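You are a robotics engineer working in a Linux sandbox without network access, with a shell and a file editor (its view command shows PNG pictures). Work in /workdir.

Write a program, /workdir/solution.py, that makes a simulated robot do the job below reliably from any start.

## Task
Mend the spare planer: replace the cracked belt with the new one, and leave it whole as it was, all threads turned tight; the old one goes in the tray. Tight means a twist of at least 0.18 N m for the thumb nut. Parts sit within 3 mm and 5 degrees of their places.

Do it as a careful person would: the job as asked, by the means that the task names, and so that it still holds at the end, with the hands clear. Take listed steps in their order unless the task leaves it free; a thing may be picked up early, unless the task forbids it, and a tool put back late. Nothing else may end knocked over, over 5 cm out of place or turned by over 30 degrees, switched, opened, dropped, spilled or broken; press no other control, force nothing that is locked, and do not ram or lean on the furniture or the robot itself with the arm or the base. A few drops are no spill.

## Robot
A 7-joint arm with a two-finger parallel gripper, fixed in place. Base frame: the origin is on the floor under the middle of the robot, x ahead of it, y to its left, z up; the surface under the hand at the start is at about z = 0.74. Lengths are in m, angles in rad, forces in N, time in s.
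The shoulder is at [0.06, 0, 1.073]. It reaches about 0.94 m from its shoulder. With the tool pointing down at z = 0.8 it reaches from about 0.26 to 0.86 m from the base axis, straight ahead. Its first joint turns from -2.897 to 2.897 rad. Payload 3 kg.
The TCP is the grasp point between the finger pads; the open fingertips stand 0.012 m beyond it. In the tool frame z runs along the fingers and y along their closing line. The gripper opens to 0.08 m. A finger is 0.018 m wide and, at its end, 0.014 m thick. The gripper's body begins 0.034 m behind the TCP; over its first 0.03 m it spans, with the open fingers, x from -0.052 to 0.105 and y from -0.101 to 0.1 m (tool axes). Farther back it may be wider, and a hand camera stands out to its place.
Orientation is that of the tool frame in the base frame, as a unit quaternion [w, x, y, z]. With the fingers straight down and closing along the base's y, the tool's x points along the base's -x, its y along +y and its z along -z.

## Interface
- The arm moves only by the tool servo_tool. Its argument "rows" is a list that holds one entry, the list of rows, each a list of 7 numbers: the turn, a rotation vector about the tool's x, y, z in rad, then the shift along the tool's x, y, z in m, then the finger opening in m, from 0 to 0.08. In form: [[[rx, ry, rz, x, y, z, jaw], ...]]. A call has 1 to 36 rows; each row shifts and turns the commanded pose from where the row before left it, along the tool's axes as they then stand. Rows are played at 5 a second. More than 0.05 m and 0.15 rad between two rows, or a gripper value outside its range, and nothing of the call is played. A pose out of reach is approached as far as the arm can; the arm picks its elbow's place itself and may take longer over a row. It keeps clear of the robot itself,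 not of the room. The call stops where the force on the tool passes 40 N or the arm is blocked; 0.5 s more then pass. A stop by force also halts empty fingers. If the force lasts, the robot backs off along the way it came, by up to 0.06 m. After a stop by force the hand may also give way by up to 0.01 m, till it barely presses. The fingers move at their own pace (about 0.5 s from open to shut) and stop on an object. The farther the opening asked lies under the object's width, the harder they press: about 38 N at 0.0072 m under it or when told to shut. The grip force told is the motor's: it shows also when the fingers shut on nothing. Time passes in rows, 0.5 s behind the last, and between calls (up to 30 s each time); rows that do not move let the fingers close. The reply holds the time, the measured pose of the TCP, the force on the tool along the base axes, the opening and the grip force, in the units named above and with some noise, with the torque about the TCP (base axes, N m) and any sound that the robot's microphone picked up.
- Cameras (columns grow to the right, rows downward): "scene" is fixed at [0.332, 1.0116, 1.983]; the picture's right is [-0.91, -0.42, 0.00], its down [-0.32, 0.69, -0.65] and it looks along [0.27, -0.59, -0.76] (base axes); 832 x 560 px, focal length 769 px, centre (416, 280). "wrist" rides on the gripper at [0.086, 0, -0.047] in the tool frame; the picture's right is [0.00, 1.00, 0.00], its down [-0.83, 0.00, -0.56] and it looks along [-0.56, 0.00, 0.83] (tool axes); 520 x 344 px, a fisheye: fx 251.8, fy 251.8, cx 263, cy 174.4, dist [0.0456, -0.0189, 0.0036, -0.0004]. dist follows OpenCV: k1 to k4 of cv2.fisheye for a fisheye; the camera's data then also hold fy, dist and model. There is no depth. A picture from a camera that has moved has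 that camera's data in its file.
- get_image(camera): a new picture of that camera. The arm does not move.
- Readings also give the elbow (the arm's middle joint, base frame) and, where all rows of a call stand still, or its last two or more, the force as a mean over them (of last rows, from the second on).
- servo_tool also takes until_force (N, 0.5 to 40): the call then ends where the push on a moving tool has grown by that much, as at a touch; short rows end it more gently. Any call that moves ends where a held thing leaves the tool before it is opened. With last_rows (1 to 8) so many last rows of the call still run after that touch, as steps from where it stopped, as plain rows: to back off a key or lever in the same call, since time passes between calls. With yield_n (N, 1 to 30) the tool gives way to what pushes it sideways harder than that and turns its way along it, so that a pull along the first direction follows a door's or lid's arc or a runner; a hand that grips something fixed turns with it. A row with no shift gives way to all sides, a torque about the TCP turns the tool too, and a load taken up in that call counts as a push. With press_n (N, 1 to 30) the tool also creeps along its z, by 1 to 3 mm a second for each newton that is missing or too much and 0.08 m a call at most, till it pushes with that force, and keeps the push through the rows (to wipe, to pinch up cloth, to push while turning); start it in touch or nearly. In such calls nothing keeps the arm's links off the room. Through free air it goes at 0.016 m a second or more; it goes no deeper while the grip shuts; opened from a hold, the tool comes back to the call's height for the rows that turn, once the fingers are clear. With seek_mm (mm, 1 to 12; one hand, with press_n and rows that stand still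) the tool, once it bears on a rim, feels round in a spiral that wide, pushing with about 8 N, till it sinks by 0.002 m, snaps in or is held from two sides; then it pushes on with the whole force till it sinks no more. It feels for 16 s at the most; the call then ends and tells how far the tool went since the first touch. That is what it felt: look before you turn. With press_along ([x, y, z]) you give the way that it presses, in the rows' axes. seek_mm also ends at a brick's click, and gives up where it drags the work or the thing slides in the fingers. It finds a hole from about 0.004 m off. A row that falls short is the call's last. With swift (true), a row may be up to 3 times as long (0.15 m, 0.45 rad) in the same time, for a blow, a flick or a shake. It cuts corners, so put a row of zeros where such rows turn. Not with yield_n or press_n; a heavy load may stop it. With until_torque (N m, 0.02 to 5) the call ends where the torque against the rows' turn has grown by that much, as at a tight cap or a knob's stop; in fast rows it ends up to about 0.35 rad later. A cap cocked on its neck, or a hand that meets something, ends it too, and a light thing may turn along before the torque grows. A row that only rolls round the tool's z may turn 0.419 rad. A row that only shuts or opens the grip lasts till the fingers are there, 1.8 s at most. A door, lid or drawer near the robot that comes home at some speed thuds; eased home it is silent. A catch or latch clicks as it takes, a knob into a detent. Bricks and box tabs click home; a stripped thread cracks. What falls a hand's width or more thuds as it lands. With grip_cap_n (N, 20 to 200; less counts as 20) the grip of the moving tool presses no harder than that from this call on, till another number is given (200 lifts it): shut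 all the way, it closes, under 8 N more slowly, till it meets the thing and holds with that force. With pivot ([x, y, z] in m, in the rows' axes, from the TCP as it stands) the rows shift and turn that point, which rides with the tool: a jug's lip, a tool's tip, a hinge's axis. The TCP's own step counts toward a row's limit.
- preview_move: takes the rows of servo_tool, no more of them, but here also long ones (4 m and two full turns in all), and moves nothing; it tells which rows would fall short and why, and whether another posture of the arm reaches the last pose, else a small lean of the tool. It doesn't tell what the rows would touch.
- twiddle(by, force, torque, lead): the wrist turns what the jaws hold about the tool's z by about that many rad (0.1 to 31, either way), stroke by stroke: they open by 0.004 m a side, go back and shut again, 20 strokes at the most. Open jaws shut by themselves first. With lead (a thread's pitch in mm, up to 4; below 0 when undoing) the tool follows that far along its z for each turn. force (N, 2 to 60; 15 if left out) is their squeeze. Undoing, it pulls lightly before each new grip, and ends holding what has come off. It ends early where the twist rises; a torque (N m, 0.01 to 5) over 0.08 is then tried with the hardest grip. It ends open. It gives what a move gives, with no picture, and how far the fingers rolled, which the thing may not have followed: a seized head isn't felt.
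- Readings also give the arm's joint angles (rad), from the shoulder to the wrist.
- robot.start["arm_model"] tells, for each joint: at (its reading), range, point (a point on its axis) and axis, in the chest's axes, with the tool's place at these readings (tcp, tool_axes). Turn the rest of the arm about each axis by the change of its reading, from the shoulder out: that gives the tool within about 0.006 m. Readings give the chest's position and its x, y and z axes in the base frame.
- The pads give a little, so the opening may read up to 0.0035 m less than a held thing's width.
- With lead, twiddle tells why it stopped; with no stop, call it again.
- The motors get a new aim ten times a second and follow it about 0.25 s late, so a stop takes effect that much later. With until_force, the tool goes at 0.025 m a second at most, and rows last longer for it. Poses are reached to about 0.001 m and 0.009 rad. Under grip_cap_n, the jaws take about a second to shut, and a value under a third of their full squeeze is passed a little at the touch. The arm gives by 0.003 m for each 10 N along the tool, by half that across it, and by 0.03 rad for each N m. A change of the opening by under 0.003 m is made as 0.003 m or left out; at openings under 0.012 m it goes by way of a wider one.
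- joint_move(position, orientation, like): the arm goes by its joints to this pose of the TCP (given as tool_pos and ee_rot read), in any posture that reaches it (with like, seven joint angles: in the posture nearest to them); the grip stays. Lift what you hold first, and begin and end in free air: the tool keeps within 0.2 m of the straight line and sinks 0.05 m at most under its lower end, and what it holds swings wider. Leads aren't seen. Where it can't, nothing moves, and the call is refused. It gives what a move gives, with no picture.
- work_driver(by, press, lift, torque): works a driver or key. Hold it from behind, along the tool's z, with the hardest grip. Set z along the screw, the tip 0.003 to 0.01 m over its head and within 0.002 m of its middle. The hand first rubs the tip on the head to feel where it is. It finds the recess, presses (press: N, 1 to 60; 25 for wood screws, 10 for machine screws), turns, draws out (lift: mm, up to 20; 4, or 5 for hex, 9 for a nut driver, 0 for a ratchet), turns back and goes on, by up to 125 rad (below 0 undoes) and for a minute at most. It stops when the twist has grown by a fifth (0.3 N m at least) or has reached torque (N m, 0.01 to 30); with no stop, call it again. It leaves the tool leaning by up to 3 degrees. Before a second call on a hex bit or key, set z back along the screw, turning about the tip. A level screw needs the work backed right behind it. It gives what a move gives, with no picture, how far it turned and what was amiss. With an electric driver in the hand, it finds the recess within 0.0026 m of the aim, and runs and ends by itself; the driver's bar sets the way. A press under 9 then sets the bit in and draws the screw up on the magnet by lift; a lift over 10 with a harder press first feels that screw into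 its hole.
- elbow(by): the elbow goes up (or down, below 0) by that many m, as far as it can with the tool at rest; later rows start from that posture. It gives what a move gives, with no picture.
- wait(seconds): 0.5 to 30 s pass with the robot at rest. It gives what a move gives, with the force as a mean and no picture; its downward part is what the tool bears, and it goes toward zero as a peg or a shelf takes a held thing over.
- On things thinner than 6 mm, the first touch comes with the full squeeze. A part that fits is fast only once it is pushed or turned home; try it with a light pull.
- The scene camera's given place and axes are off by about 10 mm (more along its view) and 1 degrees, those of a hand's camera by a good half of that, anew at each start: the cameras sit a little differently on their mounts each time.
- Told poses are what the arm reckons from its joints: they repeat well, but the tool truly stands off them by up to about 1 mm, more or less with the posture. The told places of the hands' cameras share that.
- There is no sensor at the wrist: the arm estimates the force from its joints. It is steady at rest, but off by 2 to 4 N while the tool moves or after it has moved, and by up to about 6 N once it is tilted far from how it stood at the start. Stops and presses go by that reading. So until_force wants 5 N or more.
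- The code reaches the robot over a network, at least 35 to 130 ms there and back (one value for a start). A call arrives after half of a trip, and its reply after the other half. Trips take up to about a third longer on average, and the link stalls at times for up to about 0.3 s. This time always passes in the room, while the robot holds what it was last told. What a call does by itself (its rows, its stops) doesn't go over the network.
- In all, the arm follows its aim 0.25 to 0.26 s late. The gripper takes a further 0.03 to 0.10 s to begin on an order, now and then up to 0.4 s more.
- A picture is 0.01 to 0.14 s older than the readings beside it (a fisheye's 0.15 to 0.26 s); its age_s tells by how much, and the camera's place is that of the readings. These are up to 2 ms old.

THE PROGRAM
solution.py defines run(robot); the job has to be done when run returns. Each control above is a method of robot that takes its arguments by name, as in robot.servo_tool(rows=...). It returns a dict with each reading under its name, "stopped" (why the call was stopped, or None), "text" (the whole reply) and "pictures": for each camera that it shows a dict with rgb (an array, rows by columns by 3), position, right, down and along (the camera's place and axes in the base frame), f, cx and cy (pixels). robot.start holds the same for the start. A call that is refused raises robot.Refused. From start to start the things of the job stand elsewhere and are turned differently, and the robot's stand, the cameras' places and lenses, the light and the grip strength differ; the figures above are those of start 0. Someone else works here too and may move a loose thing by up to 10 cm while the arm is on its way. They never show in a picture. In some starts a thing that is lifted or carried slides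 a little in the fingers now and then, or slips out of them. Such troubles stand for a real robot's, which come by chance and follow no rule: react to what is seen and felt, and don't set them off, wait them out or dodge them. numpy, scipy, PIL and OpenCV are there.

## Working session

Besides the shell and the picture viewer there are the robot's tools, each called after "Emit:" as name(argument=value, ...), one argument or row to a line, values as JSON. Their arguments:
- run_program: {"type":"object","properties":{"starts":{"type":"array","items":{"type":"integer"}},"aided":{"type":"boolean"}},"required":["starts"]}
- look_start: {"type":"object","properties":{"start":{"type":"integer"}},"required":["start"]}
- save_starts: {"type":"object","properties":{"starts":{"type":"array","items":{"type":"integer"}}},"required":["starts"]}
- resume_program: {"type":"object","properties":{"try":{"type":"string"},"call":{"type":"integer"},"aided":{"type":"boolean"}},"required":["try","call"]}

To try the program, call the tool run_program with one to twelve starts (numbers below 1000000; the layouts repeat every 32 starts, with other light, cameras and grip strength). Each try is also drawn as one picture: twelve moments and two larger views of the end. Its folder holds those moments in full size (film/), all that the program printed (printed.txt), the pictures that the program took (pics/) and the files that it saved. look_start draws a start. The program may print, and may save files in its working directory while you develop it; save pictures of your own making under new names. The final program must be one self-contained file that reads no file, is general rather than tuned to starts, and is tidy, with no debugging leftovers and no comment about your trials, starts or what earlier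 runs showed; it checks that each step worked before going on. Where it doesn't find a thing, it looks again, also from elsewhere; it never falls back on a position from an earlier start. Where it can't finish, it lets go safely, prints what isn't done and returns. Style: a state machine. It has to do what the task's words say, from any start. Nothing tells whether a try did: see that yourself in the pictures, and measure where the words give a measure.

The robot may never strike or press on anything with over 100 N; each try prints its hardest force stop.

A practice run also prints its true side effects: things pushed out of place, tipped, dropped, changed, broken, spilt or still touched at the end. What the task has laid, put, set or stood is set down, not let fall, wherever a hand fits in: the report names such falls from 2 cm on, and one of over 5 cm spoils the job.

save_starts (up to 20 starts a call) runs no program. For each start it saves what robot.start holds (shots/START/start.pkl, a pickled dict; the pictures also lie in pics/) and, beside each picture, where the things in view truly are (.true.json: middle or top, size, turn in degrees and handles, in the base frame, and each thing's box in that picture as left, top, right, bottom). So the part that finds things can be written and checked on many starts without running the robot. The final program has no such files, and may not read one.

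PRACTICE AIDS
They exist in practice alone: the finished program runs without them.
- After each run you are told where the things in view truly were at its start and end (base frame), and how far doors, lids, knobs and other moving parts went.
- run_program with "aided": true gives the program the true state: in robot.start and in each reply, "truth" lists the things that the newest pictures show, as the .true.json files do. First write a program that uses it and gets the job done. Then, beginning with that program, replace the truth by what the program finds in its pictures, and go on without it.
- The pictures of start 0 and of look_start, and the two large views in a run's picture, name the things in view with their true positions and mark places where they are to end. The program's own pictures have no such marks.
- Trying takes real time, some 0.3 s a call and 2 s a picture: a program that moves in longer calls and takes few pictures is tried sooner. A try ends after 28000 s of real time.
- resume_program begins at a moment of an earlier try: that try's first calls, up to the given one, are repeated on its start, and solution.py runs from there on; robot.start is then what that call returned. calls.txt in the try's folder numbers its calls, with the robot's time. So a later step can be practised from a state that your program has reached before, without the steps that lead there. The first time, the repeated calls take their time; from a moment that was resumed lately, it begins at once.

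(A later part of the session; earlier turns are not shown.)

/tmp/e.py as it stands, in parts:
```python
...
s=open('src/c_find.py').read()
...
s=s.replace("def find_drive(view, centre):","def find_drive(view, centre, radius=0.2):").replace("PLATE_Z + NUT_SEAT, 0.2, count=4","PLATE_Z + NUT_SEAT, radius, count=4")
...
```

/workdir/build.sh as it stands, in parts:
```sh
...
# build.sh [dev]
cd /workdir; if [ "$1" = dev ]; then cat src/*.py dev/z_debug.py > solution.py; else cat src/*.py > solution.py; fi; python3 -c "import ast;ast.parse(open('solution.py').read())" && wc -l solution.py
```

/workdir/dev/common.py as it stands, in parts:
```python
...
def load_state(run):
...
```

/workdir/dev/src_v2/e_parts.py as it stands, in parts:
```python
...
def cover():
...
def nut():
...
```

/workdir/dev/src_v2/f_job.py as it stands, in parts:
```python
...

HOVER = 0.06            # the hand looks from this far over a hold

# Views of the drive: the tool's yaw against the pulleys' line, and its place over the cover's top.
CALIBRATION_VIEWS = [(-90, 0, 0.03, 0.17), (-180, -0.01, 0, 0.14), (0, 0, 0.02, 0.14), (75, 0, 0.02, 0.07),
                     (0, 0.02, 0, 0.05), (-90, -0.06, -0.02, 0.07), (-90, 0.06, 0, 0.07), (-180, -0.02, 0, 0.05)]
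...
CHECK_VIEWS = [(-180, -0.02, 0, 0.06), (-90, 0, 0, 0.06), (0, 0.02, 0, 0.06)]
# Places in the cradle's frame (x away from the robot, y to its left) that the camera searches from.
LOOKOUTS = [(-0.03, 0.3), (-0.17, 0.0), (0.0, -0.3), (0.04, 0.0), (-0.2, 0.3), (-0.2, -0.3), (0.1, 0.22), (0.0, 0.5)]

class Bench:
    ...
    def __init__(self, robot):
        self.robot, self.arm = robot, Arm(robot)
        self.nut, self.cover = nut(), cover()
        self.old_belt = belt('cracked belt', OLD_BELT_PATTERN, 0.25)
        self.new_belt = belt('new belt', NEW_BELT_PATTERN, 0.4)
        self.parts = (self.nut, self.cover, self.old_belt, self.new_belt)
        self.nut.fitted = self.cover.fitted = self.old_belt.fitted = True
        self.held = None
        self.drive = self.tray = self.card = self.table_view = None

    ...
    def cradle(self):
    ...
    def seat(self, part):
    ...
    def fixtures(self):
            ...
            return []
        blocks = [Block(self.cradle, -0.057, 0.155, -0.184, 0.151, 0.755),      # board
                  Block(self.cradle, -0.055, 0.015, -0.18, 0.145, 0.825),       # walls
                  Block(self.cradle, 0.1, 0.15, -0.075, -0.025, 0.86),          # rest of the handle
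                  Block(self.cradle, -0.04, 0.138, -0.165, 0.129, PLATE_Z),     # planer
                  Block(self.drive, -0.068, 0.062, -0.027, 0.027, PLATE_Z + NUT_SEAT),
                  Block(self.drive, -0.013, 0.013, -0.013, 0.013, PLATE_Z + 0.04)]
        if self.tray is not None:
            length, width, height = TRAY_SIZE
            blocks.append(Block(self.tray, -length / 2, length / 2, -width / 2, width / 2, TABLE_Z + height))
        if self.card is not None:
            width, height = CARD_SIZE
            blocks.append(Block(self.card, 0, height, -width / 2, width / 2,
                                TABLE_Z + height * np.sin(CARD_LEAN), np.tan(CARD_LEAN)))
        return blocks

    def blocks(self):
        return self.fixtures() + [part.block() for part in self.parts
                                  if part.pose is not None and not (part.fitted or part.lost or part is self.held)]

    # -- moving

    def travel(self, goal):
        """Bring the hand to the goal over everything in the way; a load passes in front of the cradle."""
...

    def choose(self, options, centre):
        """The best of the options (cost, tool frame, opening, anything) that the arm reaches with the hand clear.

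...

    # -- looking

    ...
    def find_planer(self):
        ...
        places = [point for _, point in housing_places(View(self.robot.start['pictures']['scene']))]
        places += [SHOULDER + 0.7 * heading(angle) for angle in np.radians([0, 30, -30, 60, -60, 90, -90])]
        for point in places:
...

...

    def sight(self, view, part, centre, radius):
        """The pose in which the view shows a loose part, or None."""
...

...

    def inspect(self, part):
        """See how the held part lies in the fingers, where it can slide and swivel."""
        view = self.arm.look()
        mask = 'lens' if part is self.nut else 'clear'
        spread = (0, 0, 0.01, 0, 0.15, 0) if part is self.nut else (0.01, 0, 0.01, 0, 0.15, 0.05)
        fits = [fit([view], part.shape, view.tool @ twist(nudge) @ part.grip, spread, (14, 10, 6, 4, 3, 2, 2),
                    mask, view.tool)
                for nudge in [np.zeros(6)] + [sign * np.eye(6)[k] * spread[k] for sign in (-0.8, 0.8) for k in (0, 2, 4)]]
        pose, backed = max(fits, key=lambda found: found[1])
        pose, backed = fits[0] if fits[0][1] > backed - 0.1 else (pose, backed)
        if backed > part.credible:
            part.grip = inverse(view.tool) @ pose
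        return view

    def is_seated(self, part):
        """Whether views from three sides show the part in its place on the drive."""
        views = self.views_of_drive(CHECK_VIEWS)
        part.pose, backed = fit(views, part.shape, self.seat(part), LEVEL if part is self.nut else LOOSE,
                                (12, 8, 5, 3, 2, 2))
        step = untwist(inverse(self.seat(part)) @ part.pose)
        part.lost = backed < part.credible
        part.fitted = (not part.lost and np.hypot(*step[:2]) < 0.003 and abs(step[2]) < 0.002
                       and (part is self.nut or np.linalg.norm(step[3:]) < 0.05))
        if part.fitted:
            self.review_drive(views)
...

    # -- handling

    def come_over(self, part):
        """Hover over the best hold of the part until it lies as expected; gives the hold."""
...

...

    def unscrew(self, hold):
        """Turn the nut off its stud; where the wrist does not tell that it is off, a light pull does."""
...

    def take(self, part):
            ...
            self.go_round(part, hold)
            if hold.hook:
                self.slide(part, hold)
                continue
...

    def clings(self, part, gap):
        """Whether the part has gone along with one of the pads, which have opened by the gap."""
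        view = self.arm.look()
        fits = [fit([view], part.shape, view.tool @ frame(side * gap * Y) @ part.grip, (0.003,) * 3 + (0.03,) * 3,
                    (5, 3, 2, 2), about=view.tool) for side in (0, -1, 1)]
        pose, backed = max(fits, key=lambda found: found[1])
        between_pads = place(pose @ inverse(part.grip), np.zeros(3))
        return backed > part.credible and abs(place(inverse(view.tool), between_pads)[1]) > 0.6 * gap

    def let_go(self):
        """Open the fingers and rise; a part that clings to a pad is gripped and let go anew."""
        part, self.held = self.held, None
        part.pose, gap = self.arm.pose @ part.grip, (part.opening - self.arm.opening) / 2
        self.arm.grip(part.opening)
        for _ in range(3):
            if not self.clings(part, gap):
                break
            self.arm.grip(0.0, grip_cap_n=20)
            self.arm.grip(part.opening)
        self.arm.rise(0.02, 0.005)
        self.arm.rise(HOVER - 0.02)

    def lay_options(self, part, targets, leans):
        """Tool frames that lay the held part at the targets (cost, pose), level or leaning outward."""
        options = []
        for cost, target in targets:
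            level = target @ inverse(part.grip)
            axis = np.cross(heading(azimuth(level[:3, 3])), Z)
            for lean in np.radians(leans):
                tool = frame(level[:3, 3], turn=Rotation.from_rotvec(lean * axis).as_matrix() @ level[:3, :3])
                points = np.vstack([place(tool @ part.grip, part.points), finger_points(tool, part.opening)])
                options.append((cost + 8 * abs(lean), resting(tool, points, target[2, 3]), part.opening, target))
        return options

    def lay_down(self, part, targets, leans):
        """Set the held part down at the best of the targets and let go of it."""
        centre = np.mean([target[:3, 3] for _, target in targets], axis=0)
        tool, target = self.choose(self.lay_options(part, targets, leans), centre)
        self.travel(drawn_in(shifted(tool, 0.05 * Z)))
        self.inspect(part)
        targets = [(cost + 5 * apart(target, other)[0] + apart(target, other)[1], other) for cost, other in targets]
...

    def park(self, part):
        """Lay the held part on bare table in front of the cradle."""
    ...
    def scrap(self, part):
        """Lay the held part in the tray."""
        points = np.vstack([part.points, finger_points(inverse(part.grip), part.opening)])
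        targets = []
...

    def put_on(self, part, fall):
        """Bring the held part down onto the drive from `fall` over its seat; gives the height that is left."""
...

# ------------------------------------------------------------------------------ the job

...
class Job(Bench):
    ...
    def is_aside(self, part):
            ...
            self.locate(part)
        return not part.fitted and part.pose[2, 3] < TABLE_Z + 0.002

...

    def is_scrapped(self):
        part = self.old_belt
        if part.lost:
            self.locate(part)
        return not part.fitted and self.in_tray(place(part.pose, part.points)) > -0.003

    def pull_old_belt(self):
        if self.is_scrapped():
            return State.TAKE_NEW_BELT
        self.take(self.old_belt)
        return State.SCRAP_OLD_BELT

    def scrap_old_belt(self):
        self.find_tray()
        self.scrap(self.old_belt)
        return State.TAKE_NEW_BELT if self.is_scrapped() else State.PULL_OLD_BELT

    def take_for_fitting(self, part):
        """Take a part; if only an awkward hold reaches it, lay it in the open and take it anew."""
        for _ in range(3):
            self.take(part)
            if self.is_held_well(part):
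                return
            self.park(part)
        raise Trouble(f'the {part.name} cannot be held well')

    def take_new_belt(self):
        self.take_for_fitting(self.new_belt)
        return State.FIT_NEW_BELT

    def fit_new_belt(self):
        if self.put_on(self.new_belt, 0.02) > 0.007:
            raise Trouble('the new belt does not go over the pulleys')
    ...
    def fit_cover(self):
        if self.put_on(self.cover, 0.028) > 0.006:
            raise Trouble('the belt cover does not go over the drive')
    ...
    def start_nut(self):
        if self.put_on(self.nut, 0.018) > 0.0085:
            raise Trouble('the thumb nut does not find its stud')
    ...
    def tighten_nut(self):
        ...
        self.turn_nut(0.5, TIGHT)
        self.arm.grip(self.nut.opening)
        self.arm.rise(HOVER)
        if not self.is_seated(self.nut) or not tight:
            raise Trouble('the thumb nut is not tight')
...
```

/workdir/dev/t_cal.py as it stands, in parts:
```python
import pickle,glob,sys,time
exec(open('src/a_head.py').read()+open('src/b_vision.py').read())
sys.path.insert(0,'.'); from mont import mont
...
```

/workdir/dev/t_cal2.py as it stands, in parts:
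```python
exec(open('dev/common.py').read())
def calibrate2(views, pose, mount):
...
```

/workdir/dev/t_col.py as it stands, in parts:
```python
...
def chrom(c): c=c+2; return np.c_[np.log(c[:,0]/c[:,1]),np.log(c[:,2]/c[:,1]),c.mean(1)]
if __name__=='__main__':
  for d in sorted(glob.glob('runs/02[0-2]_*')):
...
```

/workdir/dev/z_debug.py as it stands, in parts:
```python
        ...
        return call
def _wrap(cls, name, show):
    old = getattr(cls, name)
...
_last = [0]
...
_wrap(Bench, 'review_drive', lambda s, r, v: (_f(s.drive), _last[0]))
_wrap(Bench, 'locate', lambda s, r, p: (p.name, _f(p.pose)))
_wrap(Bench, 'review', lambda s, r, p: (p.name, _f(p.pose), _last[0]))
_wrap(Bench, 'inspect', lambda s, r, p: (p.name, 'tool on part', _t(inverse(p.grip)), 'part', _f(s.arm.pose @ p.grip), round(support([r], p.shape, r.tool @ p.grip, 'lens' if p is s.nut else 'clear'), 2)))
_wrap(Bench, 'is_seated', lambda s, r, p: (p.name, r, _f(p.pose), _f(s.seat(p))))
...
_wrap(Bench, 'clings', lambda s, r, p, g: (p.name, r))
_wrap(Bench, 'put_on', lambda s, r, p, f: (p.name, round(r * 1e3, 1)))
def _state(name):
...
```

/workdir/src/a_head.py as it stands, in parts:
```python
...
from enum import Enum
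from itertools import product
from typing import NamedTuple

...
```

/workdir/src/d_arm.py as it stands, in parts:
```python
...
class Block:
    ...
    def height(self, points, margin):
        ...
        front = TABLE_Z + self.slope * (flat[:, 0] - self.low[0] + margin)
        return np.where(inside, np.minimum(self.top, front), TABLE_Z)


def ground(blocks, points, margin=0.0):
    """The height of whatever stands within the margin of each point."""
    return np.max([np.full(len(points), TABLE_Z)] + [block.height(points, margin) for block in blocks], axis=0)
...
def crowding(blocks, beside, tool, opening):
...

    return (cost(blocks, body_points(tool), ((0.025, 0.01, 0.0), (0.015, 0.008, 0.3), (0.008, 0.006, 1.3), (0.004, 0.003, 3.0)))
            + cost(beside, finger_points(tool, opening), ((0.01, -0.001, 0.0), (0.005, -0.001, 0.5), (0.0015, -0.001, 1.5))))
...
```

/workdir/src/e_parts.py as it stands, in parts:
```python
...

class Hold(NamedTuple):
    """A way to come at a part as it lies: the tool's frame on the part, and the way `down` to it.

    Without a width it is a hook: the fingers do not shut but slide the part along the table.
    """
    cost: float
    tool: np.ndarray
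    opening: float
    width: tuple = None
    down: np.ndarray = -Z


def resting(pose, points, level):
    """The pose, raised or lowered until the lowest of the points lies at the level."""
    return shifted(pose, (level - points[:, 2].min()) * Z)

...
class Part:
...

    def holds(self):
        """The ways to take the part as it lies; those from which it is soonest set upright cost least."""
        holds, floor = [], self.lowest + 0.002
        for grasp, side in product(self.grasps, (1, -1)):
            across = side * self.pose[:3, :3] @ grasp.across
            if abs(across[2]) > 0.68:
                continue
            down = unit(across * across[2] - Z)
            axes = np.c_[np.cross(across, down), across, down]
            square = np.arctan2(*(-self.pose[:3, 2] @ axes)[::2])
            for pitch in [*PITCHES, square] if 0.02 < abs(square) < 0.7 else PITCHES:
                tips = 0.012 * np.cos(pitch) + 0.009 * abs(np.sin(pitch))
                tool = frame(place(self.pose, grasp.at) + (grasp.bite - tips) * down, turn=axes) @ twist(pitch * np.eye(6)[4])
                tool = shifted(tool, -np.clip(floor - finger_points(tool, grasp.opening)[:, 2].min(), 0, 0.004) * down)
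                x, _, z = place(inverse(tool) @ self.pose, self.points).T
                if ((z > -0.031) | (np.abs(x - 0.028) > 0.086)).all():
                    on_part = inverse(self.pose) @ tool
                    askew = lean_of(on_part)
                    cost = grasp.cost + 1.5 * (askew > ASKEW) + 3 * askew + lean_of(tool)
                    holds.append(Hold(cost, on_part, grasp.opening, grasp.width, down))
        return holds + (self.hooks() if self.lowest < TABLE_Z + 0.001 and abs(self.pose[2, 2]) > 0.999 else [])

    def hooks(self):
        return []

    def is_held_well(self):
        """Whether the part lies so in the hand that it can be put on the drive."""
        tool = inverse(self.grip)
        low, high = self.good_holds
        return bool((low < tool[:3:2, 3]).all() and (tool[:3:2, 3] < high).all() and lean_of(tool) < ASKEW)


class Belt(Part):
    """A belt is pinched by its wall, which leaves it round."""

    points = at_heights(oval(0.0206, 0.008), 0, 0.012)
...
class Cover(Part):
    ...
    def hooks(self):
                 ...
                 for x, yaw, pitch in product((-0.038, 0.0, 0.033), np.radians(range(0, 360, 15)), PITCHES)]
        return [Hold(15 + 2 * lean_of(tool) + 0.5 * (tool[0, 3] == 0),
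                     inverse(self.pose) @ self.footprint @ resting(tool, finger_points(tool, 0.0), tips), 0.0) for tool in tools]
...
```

```bash
cd /workdir && grep -h -E "put_on|is_seated" runs/022_*/log.txt | sed -E 's/yaw //g; s/tilt //g' | cut -c3-130 | grep -v thumb | head -50; grep -h -E "seek_mm" -A0 runs/022_*/log.txt | cut -c60-330 | head -12
```

```text
put_on ('new belt', 0.6)
is_seated ('new belt', True, '[741.9 32.6 902.0 104.6 0.8]', '[742.2 32.3 901.0 104.3 0.0]')
put_on ('belt cover', -0.3)
is_seated ('belt cover', True, '[742.3 31.9 896.1 104.4 0.4]', '[742.2 31.9 896.0 104.4 0.0]')
put_on ('new belt', 2.0)
is_seated ('new belt', True, '[692.4 -117.4 902.1 104.0 0.9]', '[692.5 -116.6 901.0 104.1 0.0]')
put_on ('belt cover', 15.6)
put_on ('belt cover', -0.3)
is_seated ('belt cover', True, '[692.2 -116.8 895.9 104.2 1.1]', '[691.8 -116.9 896.0 104.2 0.0]')
put_on ('new belt', 1.9)
is_seated ('new belt', True, '[741.0 34.4 902.0 104.5 0.5]', '[741.5 34.5 901.0 104.4 0.0]')
put_on ('belt cover', -0.6)
is_seated ('belt cover', True, '[741.5 34.3 896.0 104.6 0.2]', '[741.5 34.3 896.0 104.5 0.0]')
put_on ('new belt', 0.9)
is_seated ('new belt', True, '[743.2 131.7 902.1 104.6 0.3]', '[743.1 131.9 901.0 104.3 0.0]')
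put_on: the part has slipped out of the fingers
put_on ('belt cover', 0.1)
is_seated ('belt cover', True, '[743.7 131.7 895.7 104.1 0.3]', '[743.6 131.7 896.0 104.1 0.0]')
put_on ('new belt', 1.2)
is_seated ('new belt', True, '[792.4 33.2 901.5 104.9 0.5]', '[792.5 33.1 901.0 104.5 0.0]')
put_on ('belt cover', -0.6)
is_seated ('belt cover', True, '[792.6 32.9 896.0 104.6 0.7]', '[792.4 32.8 896.0 104.6 0.0]')
put_on ('new belt', 1.3)
is_seated ('new belt', True, '[742.8 -17.6 902.1 104.1 0.8]', '[742.8 -17.5 901.0 104.3 0.0]')
put_on ('belt cover', -1.6)
is_seated ('belt cover', True, '[745.5 -18.7 896.1 103.6 0.5]', '[745.4 -18.8 896.0 103.6 0.0]')
put_on ('new belt', 0.3)
is_seated ('new belt', True, '[572.3 476.6 901.6 149.7 0.6]', '[572.7 476.9 901.0 149.8 0.0]')
put_on ('belt cover', -0.7)
is_seated ('belt cover', True, '[572.9 477.3 896.2 149.4 0.1]', '[573.0 477.3 896.0 149.4 0.0]')
put_on ('new belt', 1.1)
is_seated ('new belt', True, '[691.9 -67.2 902.4 104.9 1.0]', '[692.1 -67.1 901.0 104.2 0.0]')
put_on ('belt cover', -0.8)
is_seated ('belt cover', True, '[692.6 -67.1 895.9 104.1 1.0]', '[692.3 -67.2 896.0 104.0 0.0]')
put_on ('new belt', 1.3)
is_seated ('new belt', True, '[573.3 477.6 901.9 149.5 0.7]', '[573.7 477.7 901.0 149.2 0.0]')
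put_on ('belt cover', -0.7)
is_seated ('belt cover', True, '[574.6 478.2 895.8 149.2 0.2]', '[574.4 478.2 896.0 149.2 0.0]')
put_on ('new belt', -1.5)
is_seated ('new belt', True, '[503.4 548.9 901.6 149.0 0.6]', '[503.6 549.2 901.0 149.0 0.0]')
put_on ('belt cover', -1.5)
is_seated ('belt cover', True, '[503.8 548.9 895.9 149.5 0.4]', '[503.8 549.0 896.0 149.5 0.0]')
32, 0.0288, 0.9141] F=[-1.8, -1.6, 0.8] w=0.0483 the tool went since the first touch: [-0.0007, -0.0003, -0.0041] stopped in row 5: it sank and bears again, or is held from two sides; the commanded pose is now the measured one

19, 0.0319, 0.9416] F=[1.2, 0.2, -0.1] w=0.0233 the tool went since the first touch: [-0.0001, 0.0, 0.0] stopped in row 5: it sank and bears again, or is held from two sides; the commanded pose is now the measured one

29, -0.0957, 0.9168] F=[1.5, 0.9, 2.6] w=0.0019 the tool went since the first touch: [-0.0003, -0.0004, -0.0116] stopped in row 5: it sank and bears again, or is held from two sides; the commanded pose is now the measured one

07, -0.1165, 0.9315] F=[3.5, 0.5, 6.8] w=0.0462 the tool went since the first touch: [-0.0015, -0.0024, -0.0005]
56, -0.1131, 0.9315] F=[0.8, -1.4, -0.3] w=0.0462 the tool went since the first touch: [0.0049, 0.0033, 0.0001] stopped in row 5: it sank and bears again, or is held from two sides; the commanded pose is now the measured one

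31, -0.1203, 0.914] F=[1.4, -1.2, 0.7] w=0.0481 the tool went since the first touch: [-0.0011, 0.0007, -0.0044] stopped in row 5: it sank and bears again, or is held from two sides; the commanded pose is now the measured one

07, -0.1173, 0.9423] F=[2.7, -0.2, 1.6] w=0.0235 the tool went since the first touch: [-0.0015, 0.0001, 0.0001] stopped in row 5: it sank and bears again, or is held from two sides; the commanded pose is now the measured one
```

```bash
cd /workdir && python3 - <<'E'
exec(open('dev/sub.py').read())
f='src/e_parts.py'
sub(f,'''    def is_held_well(self):''','''    def is_on(self, seat):
        step = untwist(inverse(seat) @ self.pose)
        return np.hypot(*step[:2]) < 0.0028 and abs(step[2]) < 0.0022 and np.linalg.norm(step[3:]) < 0.05

    def is_held_well(self):''')
open(f,'a').write('''
    def is_on(self, seat):
        """Whether the nut is on its stud, however far it is turned."""
        x, y, z = self.pose[:3, 3] - seat[:3, 3]
        return np.hypot(x, y) < 0.003 and -0.002 < z < THREAD + 0.003 and tilt_of(self.pose) < 0.25
''')
f='src/f_job.py'
sub(f,'''HOVER = 0.06            # the hand looks from this far over a hold
''','''HOVER = 0.06            # the hand looks from this far over a hold
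NEAR = 0.028            # and feels its way from this far
CREDIBLE = 0.4          # the least support for a part that is seen where it is expected
''')
sub(f,"LOOKOUTS = [(-0.03, 0.3), (-0.17, 0.0), (0.0, -0.3), (0.04, 0.0), (-0.2, 0.3), (-0.2, -0.3), (0.1, 0.22), (0.0, 0.5)]",
"LOOKOUTS = [(0.02, 0.28), (-0.18, 0.0), (0.0, -0.3), (0.04, 0.0), (-0.2, 0.26), (-0.2, -0.26), (0.18, -0.2), (0.18, 0.14),\n            (-0.06, 0.5), (-0.06, -0.52)]")
between_(f,"        self.nut, self.cover = nut(), cover()","        self.held = None",'''        self.nut, self.cover = Nut('thumb nut', True), Cover('belt cover', True)
        self.old_belt = Belt('cracked belt', True, OLD_BELT, 'streak')
        self.new_belt = Belt('new belt', False, NEW_BELT, 'yellow')
        self.parts = (self.nut, self.cover, self.old_belt, self.new_belt)
''')
between_(f,"        blocks = [Block(self.cradle, -0.057","    def blocks(self)",'''        blocks = [Block(self.cradle, -0.057, 0.155, -0.184, 0.151, 0.755),                  # board
                  Block(self.cradle, -0.055, 0.015, -0.18, 0.145, 0.825, rough=True),       # walls
                  Block(self.cradle, 0.1, 0.15, -0.075, -0.025, 0.86, rough=True),          # rest of the handle
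                  Block(self.cradle, -0.04, 0.138, -0.165, 0.129, PLATE_Z, rough=True)]     # planer
        for x0, x1, radius, top in ((0, 0, 0.007, STUD_TOP), (-HALF_SPAN, -HALF_SPAN, 0.017, PULLEY_TOP),
                                    (HALF_SPAN, HALF_SPAN, 0.011, PULLEY_TOP),
                                    (-HALF_SPAN, HALF_SPAN, 0.024, NUT_SEAT * self.cover.fitted),
                                    (0, 0, 0.013, (NUT_SEAT + 0.015) * self.nut.fitted)):
            blocks.append(Block(self.drive, x0, x1, 0, 0, PLATE_Z + top, radius))
        if self.tray is not None:
            x, y, top = np.array(TRAY_SIZE) * [0.5, 0.5, 1] + [-0.0015, -0.0015, TABLE_Z]
            blocks.append(Block(self.tray, -x, x, -y, y, TRAY_FLOOR_Z))
            blocks += [Block(self.tray, *wall, top, 0.003)
                       for wall in ((-x, x, y, y), (-x, x, -y, -y), (x, x, -y, y), (-x, -x, -y, y))]
        if self.card is not None:
            width, height = CARD_SIZE
            blocks.append(Block(self.card, 0, height, -width / 2, width / 2,
                                TABLE_Z + height * np.sin(CARD_LEAN), slope=np.tan(CARD_LEAN)))
        return blocks

''')
between_(f,"    def blocks(self)","    # -- moving",'''    def blocks(self, without=None):
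        return self.fixtures() + [part.block() for part in self.parts if part.pose is not None
                                  and not (part.fitted or part.lost or part in (self.held, without))]

''')
between_(f,"    def choose(self","    # -- looking",'''    def choose(self, options, blocks, beside):
        """The best of the options (cost, tool frame, opening, anything) that the arm reaches.

        The hand has to keep clear of the blocks, and its fingers of those `beside`.
        """
        waiting, rated, refused = sorted(options, key=lambda option: -option[0]), [], []
        while (waiting or rated) and len(refused) < 15:
            if waiting and (not rated or waiting[-1][0] < rated[0][0]):
                cost, tool, opening, detail = waiting.pop()
                if reachable(tool):
                    roll = abs(posture(tool)[3] - posture(self.arm.aim)[3])
                    cost += (crowding(blocks, beside, tool, opening) + (0.03 if self.held is None else 0.12) * roll
                             + 0.5 * ramp(stretch(tool), FULL_STRETCH - 0.015, FULL_STRETCH))
                    if np.isfinite(cost):
                        heappush(rated, (cost, len(waiting), tool, detail))
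                continue
            _, _, tool, detail = heappop(rated)
            if not any(np.less(apart(tool, other), (0.02, 0.12)).all() for other in refused):
                if self.arm.can_reach(tool):
                    return tool, detail
                refused.append(tool)
        raise Trouble('there is no way for the hand to get there')

''')
sub('src/a_head.py',"from itertools import product\n","from heapq import heappop, heappush\nfrom itertools import product\n")
sub(f,"np.radians([0, 30, -30, 60, -60, 90, -90])","np.radians([0, 30, 60, 85, 15, -30, -60, -85])")
between_(f,"    def sight(self","    def inspect(self",'''    def views_round(self, point, height):
        turns = np.radians([-75, 0, 75]) * (1 if posture(self.arm.aim)[3] < azimuth(point) else -1)
        return [self.look_at(point, height, turn) for turn in turns]

    def search_round(self, part, point):
        """The pose of a part near a point, seen from afar and then from close by, and the support for it."""
        fixtures = self.fixtures()
        point = np.r_[point[:2], ground(fixtures, point[None])[0]]
        views = self.views_round(point, 0.2)
        pose, backed = find_part(views, part, point, 0.18, fixtures)
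        if backed < CREDIBLE:
            return None, 0.0
        point = place(pose, part.middle)
        return find_part(views + self.views_round(point, 0.08), part, point, 0.08, fixtures)

    def locate(self, part):
        """Search for a loose part: where it was last, then from all round the cradle."""
        points = [place(self.cradle, [*spot, 0]) for spot in LOOKOUTS]
        if part.pose is not None:
            points = [part.centre] + sorted(points, key=lambda point: np.linalg.norm(point - part.centre))
        part.lost, part.fitted = True, False
        best = None, 0.5
        for point in points:
            best = max(best, self.search_round(part, point), key=lambda found: found[1])
            if best[1] > 0.68:
                break
        if best[0] is None:
            raise Trouble(f'the {part.name} is not to be seen')
        part.put_at(best[0], ground(self.fixtures(), place(best[0], [part.middle]))[0])
        part.fitted = part.is_on(self.seat(part))

    def review(self, part):
        """Look at a part from where the hand is; search for it if it is gone."""
        view = self.arm.look()
        if part.fitted:
            self.review_drive([view])
            part.pose = self.seat(part)
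            return
        pose, backed = fit([view], part.shape, part.pose, FLAT, (12, 8, 5, 3, 2, 2), about=part.footprint)
        if backed > CREDIBLE:
            part.pose = pose
        else:
            self.locate(part)

''')
between_(f,"    def inspect(self","    # -- handling",'''    def inspect(self, part):
        """See how the held part lies in the fingers, where it can slide and swivel."""
        view = self.arm.look()
        nudges = [np.zeros(6)] + [sign * np.eye(6)[k] * part.slide for sign in (-0.8, 0.8) for k in (0, 2, 4)]
        fits = [fit([view], part.shape, view.tool @ twist(nudge) @ part.grip, part.slide, (14, 10, 6, 4, 3, 2, 2),
                    part.held_mask, view.tool) for nudge in nudges]
        pose, backed = max(fits, key=lambda found: found[1])
        pose, backed = fits[0] if fits[0][1] > backed - 0.1 else (pose, backed)
        if backed > CREDIBLE:
            part.grip = inverse(view.tool) @ pose
        return view

    def is_seated(self, part):
        """Whether views from three sides show the part in its place on the drive."""
        views = self.views_of_drive(CHECK_VIEWS)
        part.pose, backed = fit(views, part.shape, self.seat(part), LEVEL if part is self.nut else LOOSE,
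                                (12, 8, 5, 3, 2, 2))
        part.fitted = backed > CREDIBLE and part.is_on(self.seat(part))
        part.lost = not part.fitted
        if part.fitted:
            self.review_drive(views)
        return part.fitted

''')
between_(f,"    def come_over(self","    def unscrew(self",'''    def best_hold(self, part):
        """The tool frame and the hold with which the part is best taken as it lies."""
        options = []
        for hold in part.holds():
            if hold.cost < 0.5 or not part.fitted:
                tool = part.pose @ hold.tool
                misses = sum(np.less(apart(tool, miss), (0.01, 0.3)).all() for miss in part.misses)
                options.append((hold.cost + 2 * misses, tool, hold.opening, hold))
        blocks = self.blocks(without=part)
        beside = [block for block in blocks if not (part.fitted or block.rough and block.holds(part.centre))]
        return self.choose(options, blocks, beside)

    def come_over(self, part):
        """Hover over the best hold of the part until it lies as expected; gives the hold."""
        if part.fitted:
            part.pose = self.seat(part)
        elif part.pose is None or part.lost:
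            self.locate(part)
        for _ in range(5):
            tool, hold = self.best_hold(part)
            hover = drawn_in(shifted(tool, (HOVER - NEAR) * Z - NEAR * hold.down))
            self.arm.jaw = hold.opening
            self.travel(hover)
            self.review(part)
            distance, angle = apart(tool, part.pose @ hold.tool)
            if distance < 0.006 and angle < 0.06 and apart(hover, self.arm.aim)[0] < 0.005:
                return hold
        raise Trouble(f'the {part.name} does not stay where it is seen')

    def miss(self, part, hold, reason):
        """Give up a hold: open the fingers and go back the way they came."""
        part.misses.append(part.pose @ hold.tool)
        part.lost = not part.fitted
        self.arm.grip(hold.opening)
        self.arm.move(shifted(self.arm.aim, -NEAR * hold.down), 0.01)
        raise Trouble(f'the fingers {reason} the {part.name}')

    def go_round(self, part, hold):
        """Lower the open fingers round the part."""
        tool = part.pose @ hold.tool
        self.arm.move(shifted(tool, -NEAR * hold.down), 0.01)
        if self.arm.feel_down(tool, 8) > 0.003:
            self.miss(part, hold, 'came down on something at')

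    def shut_on(self, part, hold):
        self.arm.grip(0.0, grip_cap_n=part.squeeze)
        if not hold.width[0] < self.arm.opening < hold.width[1]:
            self.miss(part, hold, 'have not got')
        self.held, part.hold, part.grip, part.fitted = part, hold, inverse(hold.tool), False
        self.arm.least_opening = hold.width[0]

    def slide(self, part, hold):
        """Draw a hooked part along the table into the open, toward the robot."""
        part.lost = True
        blocks, start, points = self.blocks(), self.arm.aim, place(part.pose, part.points)
        x, y, _ = place(inverse(self.cradle), part.centre)
        ways = []
        for aside in np.arange(-0.12, 0.13, 0.03):
            shift = self.cradle[:3, :3] @ [min(-0.18 - x, -0.03), aside, 0]
            way = between(start, shifted(start, shift), 0.01, 0.1)
            cramped = np.mean([min(crowding(blocks, blocks, tool, hold.opening), 99)
                               + 20 * (ground(blocks, points + tool[:3, 3] - start[:3, 3], 0.01).max() > TABLE_Z)
                               for tool in way])
            ways.append((cramped + 3 * abs(abs(y + aside) - 0.29) * (x > -0.06) + abs(aside), len(ways), way, shift))
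        _, _, way, shift = min(ways)
        self.arm.follow(way, until_force=14)
        part.pose = shifted(part.pose, (self.arm.pose[:3, 3] - start[:3, 3]) * [1, 1, 0])
        self.arm.move(shifted(self.arm.aim, 0.004 * Z - 0.006 * unit(shift)))
        self.arm.rise(HOVER)

''')
sub(f,"            if hold.hook:\n","            if hold.width is None:\n")
between_(f,"    def clings(self","    def park(self",'''    def clings(self, part, gap):
        """Whether the part has gone along with one of the pads, which have opened by the gap."""
        view = self.arm.look()
        fits = [fit([view], part.shape, view.tool @ frame(side * gap * Y) @ part.grip, (0.003,) * 3 + (0.03,) * 3,
                    (5, 3, 2, 2), about=view.tool) for side in (0, -1, 1)]
        pose, backed = max(fits, key=lambda found: found[1])
        between_pads = place(pose @ inverse(part.grip), np.zeros(3))
        return backed > CREDIBLE and abs(place(inverse(view.tool), between_pads)[1]) > 0.6 * gap

    def let_go(self):
        """Open the fingers and draw them back; an upright part that clings to a pad is gripped and let go anew."""
        part, self.held = self.held, None
        part.pose, gap = self.arm.pose @ part.grip, (part.hold.opening - self.arm.opening) / 2
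        self.arm.grip(part.hold.opening)
        for _ in range(3):
            if tilt_of(part.pose) > TOPPLING or not self.clings(part, gap):
                break
            self.arm.grip(0.0, grip_cap_n=20)
            self.arm.grip(part.hold.opening)
        self.arm.draw_back(0.02, 0.005)
        self.arm.draw_back(HOVER - 0.02)

    def lay_options(self, part, targets, leans):
        """Tool frames that lay the held part at the targets (cost, pose).

        The part is level, leans outward, or gives as much as the hand needs to stand less aslant.
        """
        options = []
        for cost, target in targets:
            level, middle = target @ inverse(part.grip), place(target, part.middle)
            outward, upward = np.cross(heading(azimuth(middle)), Z), unit(np.cross(level[:3, 2], -Z))
            gives = [lean_of(level) - most for most in np.radians([70, 60, 49, 40, 32, 24, 12])]
            turns = [lean * outward for lean in np.radians(leans)] + [give * upward for give in gives if give > 0]
            for turn in turns:
                tool = turned(level, middle, turn)
                points = np.vstack([place(tool @ part.grip, part.points), finger_points(tool, part.hold.opening)])
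                if lean_of(tool) < np.radians(71):
                    options.append((cost + 8 * np.linalg.norm(turn), resting(tool, points, target[2, 3]),
                                    part.hold.opening, target))
        return options

    def lay_down(self, part, targets, leans):
        """Set the held part down at the best of the targets and let go of it."""
        blocks = self.blocks()
        tool, target = self.choose(self.lay_options(part, targets, leans), blocks, blocks)
        self.travel(drawn_in(shifted(tool, 0.04 * Z)))
        self.inspect(part)
        targets = [(cost + 5 * apart(target, other)[0] + apart(target, other)[1], other) for cost, other in targets]
        tool, target = self.choose(self.lay_options(part, targets, leans), blocks, blocks)
        self.travel(drawn_in(shifted(tool, 0.04 * Z)))
        self.arm.move(shifted(tool, 0.02 * Z), 0.01)
        if self.arm.feel_down(shifted(tool, -0.001 * Z), 6) > 0.012:
            raise Trouble(f'something is in the way of the {part.name}')
        self.let_go()
        if tilt_of(part.pose) > TOPPLING:
            self.locate(part)
        else:
            part.pose = frame([*part.pose[:2, 3], target[2, 3]], yaw_of(part.pose))
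            self.review(part)

''')
sub(f,"CREDIBLE = 0.4 ","TOPPLING = 0.35         # a part that is let go at a greater tilt may come to lie anyhow\nCREDIBLE = 0.4 ")
sub(f,"finger_points(inverse(part.grip), part.opening)","finger_points(inverse(part.grip), part.hold.opening)")
between_(f,"    def put_on(self","# ------------------------------------------------------------------------------ the job",'''    def put_on(self, part):
        """Bring the held part down onto the drive; gives the height that is left over its seat."""
        def goal():
            turn = yaw_of(self.cradle) - yaw_of(self.drive @ inverse(part.grip) @ DOWN) if part is self.nut else 0.0
            return self.seat(part) @ frame(yaw=turn) @ inverse(part.grip)

        self.travel(shifted(goal(), (part.fall + 0.02) * Z))
        self.inspect(part)
        if not part.is_held_well():
            raise Trouble(f'the {part.name} has moved in the fingers')
        tool = goal()
        self.arm.move(shifted(tool, part.fall * Z), 0.005)
        left = self.arm.feel_down(shifted(tool, -0.0005 * Z), 6, 0.002)
        for radius in (3, 5):
            if left > (0.0085 if part is self.nut and radius > 3 else 0.002):
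                self.arm.feel_round(radius)
                left = self.arm.pose[2, 3] - tool[2, 3]
        return left


''')
sub(f,"self.put_on(self.new_belt, 0.02)","self.put_on(self.new_belt)"); sub(f,"self.put_on(self.cover, 0.028)","self.put_on(self.cover)"); sub(f,"self.put_on(self.nut, 0.018)","self.put_on(self.nut)")
sub(f,"return not part.fitted and part.pose[2, 3] < TABLE_Z + 0.002","return not part.fitted and part.lowest < TABLE_Z + 0.003")
between_(f,"    def is_scrapped(self","    def take_new_belt",'''    def is_scrapped(self):
        part = self.old_belt
        return not (part.fitted or part.lost) and self.in_tray(place(part.pose, part.points)) > -0.003

    def take_until(self, part, is_good):
        """Take a part; as long as only an awkward hold reaches it, lay it in the open and take it anew."""
        for _ in range(5):
            self.take(part)
            if is_good():
                return
            self.park(part)
        raise Trouble(f'the {part.name} cannot be held well')

    def pull_old_belt(self):
        """A belt that has fallen into the tray is laid there anew, if the hand can get at it."""
        try:
            self.take_until(self.old_belt, lambda: lean_of(inverse(self.old_belt.grip)) < 0.45)
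        except Trouble:
            if self.held is None and self.is_scrapped():
                return State.TAKE_NEW_BELT
            raise
        return State.SCRAP_OLD_BELT

    def scrap_old_belt(self):
        self.find_tray()
        self.scrap(self.old_belt)
        return State.TAKE_NEW_BELT if self.is_scrapped() else State.PULL_OLD_BELT

''')
for p in ('new_belt','cover','nut'): sub(f,f"self.take_for_fitting(self.{p})",f"self.take_until(self.{p}, self.{p}.is_held_well)")
sub(f,"self.arm.grip(self.nut.opening)","self.arm.grip(self.nut.hold.opening)")
sub(f,"if not self.is_seated(self.nut) or not tight:","if not (self.is_seated(self.nut) and tight and self.nut.pose[2, 3] < PLATE_Z + NUT_SEAT + 0.002):")
sub('src/d_arm.py','''        return np.where(inside, np.minimum(self.top, front), TABLE_Z)
''','''        return np.where(inside, np.minimum(self.top, front), TABLE_Z)

    def holds(self, point):
        return self.height(point[None], 0.0)[0] > point[2]
''')
f='dev/z_debug.py'
sub(f,"'lens' if p is s.nut else 'clear'","p.held_mask")
sub(f,"_wrap(Bench, 'put_on', lambda s, r, p, f:","_wrap(Bench, 'put_on', lambda s, r, p:")
sub(f,"_wrap(Bench, 'locate', lambda s, r, p: (p.name, _f(p.pose)))","_wrap(Bench, 'locate', lambda s, r, p: (p.name, _f(p.pose), p.fitted, _tr(s, p)))\n_wrap(Bench, 'search_round', lambda s, r, p, at: (p.name, s.robot.n, (place(inverse(s.cradle), at)[:2] * 1e3).round(), _f(r[0]), round(r[1], 2)))")
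sub(f,"_wrap(Bench, 'review', lambda s, r, p: (p.name, _f(p.pose), _last[0]))","_wrap(Bench, 'review', lambda s, r, p: (p.name, _f(p.pose), _last[0], _tr(s, p)))")
sub(f,"def _wrap(cls","""def _tr(s, p):
    t = s.robot.truth.get('belt' if p is s.new_belt else p.name)
    if t is None: return 'no truth'
    mid = p.middle if p is not s.nut else np.array([0, 0, .0075])
    return f"TRUTH off {((place(p.pose, mid) - t['centre']) * 1e3).round().astype(int)} tilt {t.get('tilt')} in cradle {(place(inverse(s.cradle), t['centre']) * 1e3).round().astype(int)}"
def _wrap(cls""")
E
./build.sh dev; grep -n "ground\b" src/c_find.py | head -20
```

```text
1886 solution.py
27:    """How a thing looks from above: a figure of its material on a ground of something else.
29:    Figure and ground are lists of (outline, 1 to add it or 0 to cut it out), at the height `level`.
32:    def __init__(self, shape, material, level, figure, ground, cell, yaws, least):
34:        self.figure, self.ground, self.yaws, self.least = figure, ground, np.radians(yaws), least
35:        self.size = max(np.linalg.norm(outline, axis=1).max() for outline, _ in figure + ground)
40:        for outlines in (self.figure, self.ground):
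123:        ceiling = (ground(blocks, columns, 0.05) + 0.06) * (np.linalg.norm((columns - centre)[:, :2], axis=1) < radius)
180:        gap = abs(points[:, 2].min() - ground(blocks, place(pose, [part.middle]))[0])
```

```bash
cd /workdir && cat > dev/t_holds.py <<'E'
exec(open('dev/common.py').read())
class R:
    start=dict(ee_rot=[0,0,1,0],tool_pos=[.5,0,1.],opening=.08,stopped=None)
    def preview_move(s,**k): return dict(text='')
def bench(run='022_start15'):
    b=Job(R()); s=load_state(run); b.drive,b.tray,b.card=s['drive'],s['tray'],s['card']; return b
def show(t): p=posture(t); return f"z {p[2]*1e3:.0f} yaw {np.degrees(p[3]):.0f} lean {np.degrees(lean_of(t)):.0f}"
if __name__=='__main__':
  b=bench()
  for p in b.parts[:3]:
    p.pose=b.seat(p); t0=time.time(); t,h=b.best_hold(p); print(p.name,show(t),round(h.cost,2),h.tool[:3,3].round(4),round(time.time()-t0,2))
  for p in b.parts: p.fitted=False; p.pose=None
  for p,at,yaw,rot in [(b.nut,(-.16,0),0,(0,0,0)),(b.nut,(-.072,0),0,(np.pi,0,0)),(b.nut,(-.2,.1),.5,(np.pi/2,0,0)),(b.nut,(-.072,.1),0,(np.pi/2,0,0)),(b.nut,(-.072,.1),1.57,(np.pi/2,0,0)),(b.nut,(-.2,.1),.5,(.54,0,0)),
     (b.cover,(-.16,-.1),0,(0,0,0)),(b.cover,(-.1,-.1),1.5,(0,0,0)),(b.cover,(-.2,-.1),.3,(np.pi,0,0)),(b.cover,(-.1,-.1),1.3,(np.pi,0,0)),(b.cover,(-.2,-.1),.3,(np.pi/2,0,0)),
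     (b.new_belt,(0,.25),0,(0,0,0)),(b.new_belt,(.12,.23),1,(0,0,0)),(b.new_belt,(-.09,0),1.57,(0,0,0)),(b.new_belt,(-.2,0),.5,(np.pi/2,0,0)),(b.new_belt,(-.2,0),.5,(.8,0,0)),(b.old_belt,(.025,-.293),1.5,(0,0,0))]:
    P=b.cradle@frame([*at,0],yaw)@twist(np.r_[0,0,0,rot])@frame(-p.middle); lev=TRAY_FLOOR_Z if p is b.old_belt else TABLE_Z; p.put_at(resting(P,place(P,p.points),lev),lev); t0=time.time()
    try:
        t,h=b.best_hold(p); out=f"{show(t)} cost {h.cost:.1f} at {(h.tool[:3,3]*1e3).round()} open {h.opening} hook {h.width is None} askew {np.degrees(lean_of(h.tool)):.0f} ({time.time()-t0:.1f}s)"
        if h.width:
            b.held,p.hold,p.grip=p,h,inverse(h.tool); t0=time.time()
            tg=[(abs(np.sin(y))*.5,b.cradle@frame([x,0,0],y)) for x in (-.165,-.19) for y in np.radians(range(0,360,30))]
            t,_=b.choose(b.lay_options(p,tg,(0,-12,12)),b.blocks(),b.blocks()); out+=f" -> lay {show(t)} give {np.degrees(tilt_of(t@p.grip)):.0f} ({time.time()-t0:.1f}s)"
    except Trouble as e: out=str(e)
    print(p.name,at,yaw,np.degrees(rot[0]).round(),out); p.pose=None; b.held=None
E
python3 dev/t_holds.py
```

```text
thumb nut z 936 yaw 14 lean 0 0.0 [0.    0.    0.015] 0.02
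belt cover z 915 yaw -76 lean 0 0.0 [-0.003  0.     0.019] 0.01
cracked belt z 915 yaw -72 lean 0 0.0 [ 0.018  -0.0148  0.0145] 0.02
thumb nut (-0.16, 0) 0 0.0 z 755 yaw 0 lean 0 cost 0.0 at [ 0.  0. 15.] open 0.045 hook False askew 0 (0.0s) -> lay z 755 yaw 0 lean 0 give 0 (0.0s)
thumb nut (-0.072, 0) 0 180.0 z 757 yaw 180 lean 49 cost 9.2 at [ 0.  0. -2.] open 0.045 hook False askew 131 (0.3s) -> lay z 757 yaw 0 lean 24 give 107 (0.2s)
thumb nut (-0.2, 0.1) 0.5 90.0 z 761 yaw -61 lean 49 cost 4.5 at [ 0.  8. 10.] open 0.045 hook False askew 41 (0.0s) -> lay z 755 yaw 0 lean 29 give 12 (0.2s)
thumb nut (-0.072, 0.1) 0 90.0 z 761 yaw 180 lean 49 cost 10.1 at [0. 8. 8.] open 0.035 hook False askew 90 (0.2s) -> lay z 767 yaw 49 lean 32 give 58 (0.2s)
thumb nut (-0.072, 0.1) 1.57 90.0 z 761 yaw 180 lean 49 cost 9.6 at [0. 8. 9.] open 0.045 hook False askew 139 (0.2s) -> lay z 761 yaw -90 lean 49 give 90 (0.1s)
thumb nut (-0.2, 0.1) 0.5 31.0 z 763 yaw -31 lean 31 cost 0.5 at [-3.  5. 20.] open 0.045 hook False askew 0 (0.0s) -> lay z 760 yaw -60 lean 0 give 0 (0.0s)
belt cover (-0.16, -0.1) 0 0.0 z 759 yaw 0 lean 0 cost 0.0 at [-3.  0. 19.] open 0.068 hook False askew 0 (0.1s) -> lay z 759 yaw 0 lean 0 give 0 (0.0s)
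belt cover (-0.1, -0.1) 1.5 0.0 z 777 yaw -4 lean 25 cost 15.9 at [-38.   0.  37.] open 0.0 hook True askew 25 (0.9s)
belt cover (-0.2, -0.1) 0.3 180.0 z 762 yaw 17 lean 25 cost 10.1 at [-3.  0.  3.] open 0.068 hook False askew 155 (0.1s) -> lay z 804 yaw 180 lean 70 give 85 (0.0s)
belt cover (-0.1, -0.1) 1.3 180.0 z 763 yaw -0 lean 25 cost 15.9 at [-38.   0.   2.] open 0.0 hook True askew 155 (0.9s)
belt cover (-0.2, -0.1) 0.3 90.0 z 791 yaw 17 lean 0 cost 8.2 at [-30.  25.  13.] open 0.045 hook False askew 90 (0.0s) -> lay z 787 yaw 0 lean 40 give 50 (0.1s)
new belt (0, 0.25) 0 0.0 z 754 yaw -4 lean 0 cost 0.0 at [18. 15. 14.] open 0.014 hook False askew 0 (0.2s) -> lay z 754 yaw -4 lean 0 give 0 (0.0s)
new belt (0.12, 0.23) 1 0.0 z 759 yaw -3 lean 25 cost 1.7 at [ 1. 26. 19.] open 0.08 hook True askew 25 (1.0s)
new belt (-0.09, 0) 1.57 0.0 z 759 yaw -15 lean 25 cost 1.6 at [-83.  15.  19.] open 0.08 hook True askew 25 (2.5s)
new belt (-0.2, 0) 0.5 90.0 z 752 yaw 29 lean 0 cost 8.2 at [ 0. -8.  6.] open 0.035 hook False askew 90 (0.0s) -> lay z 764 yaw 0 lean 24 give 66 (0.2s)
new belt (-0.2, 0) 0.5 46.0 there is no way for the hand to get there
cracked belt (0.025, -0.293) 1.5 0.0 z 758 yaw 82 lean 0 cost 0.0 at [18. 15. 14.] open 0.014 hook False askew 0 (0.0s) -> lay z 754 yaw -4 lean 0 give 0 (0.0s)
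```

```bash
cd /workdir && python3 - <<'E'
exec(open('dev/sub.py').read())
f='src/e_parts.py'
between_(f,'class Hold(','def resting','''class Hold(NamedTuple):
    """A way to come at a part as it lies: the tool's frame on the part, and the way `down` to it.

    `grip` is the part's frame in the tool's once the fingers have shut to within `width`.
    A hold without them is a hook: the fingers do not shut but slide the part along the table.
    """
    cost: float
    tool: np.ndarray
    opening: float
    down: np.ndarray = -Z
    width: tuple = None
    grip: np.ndarray = None


''')
between_(f,'    def holds(self):','    def hooks(self):','''    def holds(self):
        """The ways to take the part as it lies."""
        holds = [hold for grasp, side in product(self.grasps, (1, -1)) for hold in self.holds_on(grasp, side)]
        return holds + (self.hooks() if self.lowest < TABLE_Z + 0.001 and abs(self.pose[2, 2]) > 0.999 else [])

    def holds_on(self, grasp, side):
        """Holds on one grasp; those from which the part is soonest set upright cost least.

        The hand pitches about the grasp's line.  Where that line is steep, the hand
        follows it with some slack, and the shutting fingers turn the part by the rest.
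        """
        points, centre = place(self.pose, self.points), place(self.pose, grasp.at)
        across = side * self.pose[:3, :3] @ grasp.across
        roll, down = np.arcsin(np.clip(across[2], -1, 1)), unit(across * across[2] - Z)
        axes = np.c_[np.cross(across, down), across, down]
        square = np.arctan2(*(-self.pose[:3, 2] @ axes)[::2])
        pitches = [*PITCHES, square] if 0.02 < abs(square) < 0.7 else PITCHES
        slacks = [slack for slack in (0, 0.2, 0.45) if 0 <= abs(roll) - slack < 0.65]
        depth = max(points[:, 2].max() - centre[2] - 0.013, 0)
        for pitch, slack in product(pitches, slacks):
            turn = np.copysign(slack, roll) * axes[:, 0]
            way = turned(frame(centre, turn=axes), centre, turn)
            tips = 0.012 * np.cos(pitch) + 0.009 * abs(np.sin(pitch))
            tool = way @ twist([0, 0, grasp.bite - tips, 0, pitch, 0])
            too_low = points[:, 2].min() + 0.002 - finger_points(tool, grasp.opening)[:, 2].min()
            tool = shifted(tool, -np.clip(too_low, 0, 0.004) * way[:3, 2])
            x, _, z = place(inverse(tool), points).T
            if ((z > -0.031) | (np.abs(x - 0.028) > 0.086)).all():
                grip = inverse(turned(tool, centre, -turn)) @ self.pose
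                askew = lean_of(inverse(grip))
                cost = (grasp.cost + 1.5 * (askew > ASKEW) + 3 * askew + 8 * max(askew - 0.56, 0)
                        + lean_of(tool) + 4 * slack + 40 * depth)
                yield Hold(cost, inverse(self.pose) @ tool, grasp.opening, way[:3, 2], grasp.width, grip)

''')
sub(f,"Hold(15 + 2","Hold(50 + 2")
f='src/f_job.py'
sub(f,"= part, hold, inverse(hold.tool), False","= part, hold, hold.grip, False")
sub(f,"cost + 8 * np.linalg.norm(turn)","cost + 14 * np.linalg.norm(turn)")
sub('src/d_arm.py',"((0.025, 0.01, 0.0), (0.015, 0.008, 0.3), (0.008, 0.006, 1.3), (0.004, 0.003, 3.0))","((0.025, 0.006, 0.0), (0.015, 0.006, 0.3), (0.008, 0.005, 1.3), (0.004, 0.003, 3.0))")
sub('dev/t_holds.py',"p,h,inverse(h.tool)","p,h,h.grip")
E
python3 dev/t_holds.py | cut -c1-170
```

```text
thumb nut z 936 yaw 14 lean 0 0.0 [0.    0.    0.015] 0.02
belt cover z 915 yaw -76 lean 0 0.0 [-0.003  0.     0.019] 0.01
cracked belt z 915 yaw -72 lean 0 0.0 [ 0.018  -0.0148  0.0145] 0.03
thumb nut (-0.16, 0) 0 0.0 z 755 yaw 0 lean 0 cost 0.0 at [ 0.  0. 15.] open 0.045 hook False askew 0 (0.0s) -> lay z 755 yaw 0 lean 0 give 0 (0.0s)
thumb nut (-0.072, 0) 0 180.0 z 757 yaw 180 lean 49 cost 23.0 at [ 0.  0. -2.] open 0.045 hook False askew 131 (0.2s) -> lay z 757 yaw 0 lean 24 give 107 (0.2s)
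thumb nut (-0.2, 0.1) 0.5 90.0 z 761 yaw -61 lean 49 cost 5.7 at [ 0.  8. 10.] open 0.045 hook False askew 41 (0.0s) -> lay z 759 yaw -27 lean 32 give 12 (0.2s)
thumb nut (-0.072, 0.1) 0 90.0 z 761 yaw 180 lean 49 cost 18.2 at [0. 8. 8.] open 0.035 hook False askew 90 (0.4s) -> lay z 767 yaw 19 lean 32 give 58 (0.2s)
thumb nut (-0.072, 0.1) 1.57 90.0 z 761 yaw 180 lean 49 cost 24.6 at [0. 8. 9.] open 0.045 hook False askew 139 (0.5s) -> lay z 761 yaw -90 lean 49 give 90 (0.1s)
thumb nut (-0.2, 0.1) 0.5 31.0 z 763 yaw -31 lean 31 cost 0.5 at [-3.  5. 20.] open 0.045 hook False askew 0 (0.1s) -> lay z 760 yaw -60 lean 0 give 0 (0.0s)
belt cover (-0.16, -0.1) 0 0.0 z 759 yaw 0 lean 0 cost 0.0 at [-3.  0. 19.] open 0.068 hook False askew 0 (0.1s) -> lay z 759 yaw 0 lean 0 give 0 (0.0s)
belt cover (-0.1, -0.1) 1.5 0.0 z 777 yaw -4 lean 25 cost 50.9 at [-38.   0.  37.] open 0.0 hook True askew 25 (0.9s)
belt cover (-0.2, -0.1) 0.3 180.0 z 762 yaw 17 lean 32 cost 26.6 at [-25.   0.   3.] open 0.068 hook False askew 148 (0.1s) -> lay z 824 yaw 180 lean 70 give 78 (0.0s)
belt cover (-0.1, -0.1) 1.3 180.0 z 763 yaw -0 lean 25 cost 50.9 at [-38.   0.   2.] open 0.0 hook True askew 155 (0.9s)
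belt cover (-0.2, -0.1) 0.3 90.0 z 791 yaw 17 lean 0 cost 16.3 at [-30.  25.  13.] open 0.045 hook False askew 90 (0.0s) -> lay z 787 yaw 0 lean 40 give 50 (0.1s)
new belt (0, 0.25) 0 0.0 z 754 yaw -4 lean 0 cost 0.0 at [18. 15. 14.] open 0.014 hook False askew 0 (0.2s) -> lay z 754 yaw -4 lean 0 give 0 (0.0s)
new belt (0.12, 0.23) 1 0.0 z 759 yaw -3 lean 25 cost 1.7 at [ 1. 26. 19.] open 0.08 hook True askew 25 (0.9s)
new belt (-0.09, 0) 1.57 0.0 z 759 yaw -15 lean 32 cost 1.9 at [-82.  16.  19.] open 0.08 hook True askew 32 (2.3s)
new belt (-0.2, 0) 0.5 90.0 z 781 yaw 29 lean 0 cost 16.3 at [ 0. 20.  6.] open 0.035 hook False askew 90 (0.0s) -> lay z 778 yaw 0 lean 32 give 58 (0.2s)
new belt (-0.2, 0) 0.5 46.0 z 777 yaw 24 lean 34 cost 1.4 at [17. 17. 15.] open 0.014 hook False askew 11 (0.1s) -> lay z 755 yaw -4 lean 0 give 0 (0.0s)
cracked belt (0.025, -0.293) 1.5 0.0 z 758 yaw 82 lean 0 cost 0.0 at [18. 15. 14.] open 0.014 hook False askew 0 (0.0s) -> lay z 754 yaw -4 lean 0 give 0 (0.0s)
```

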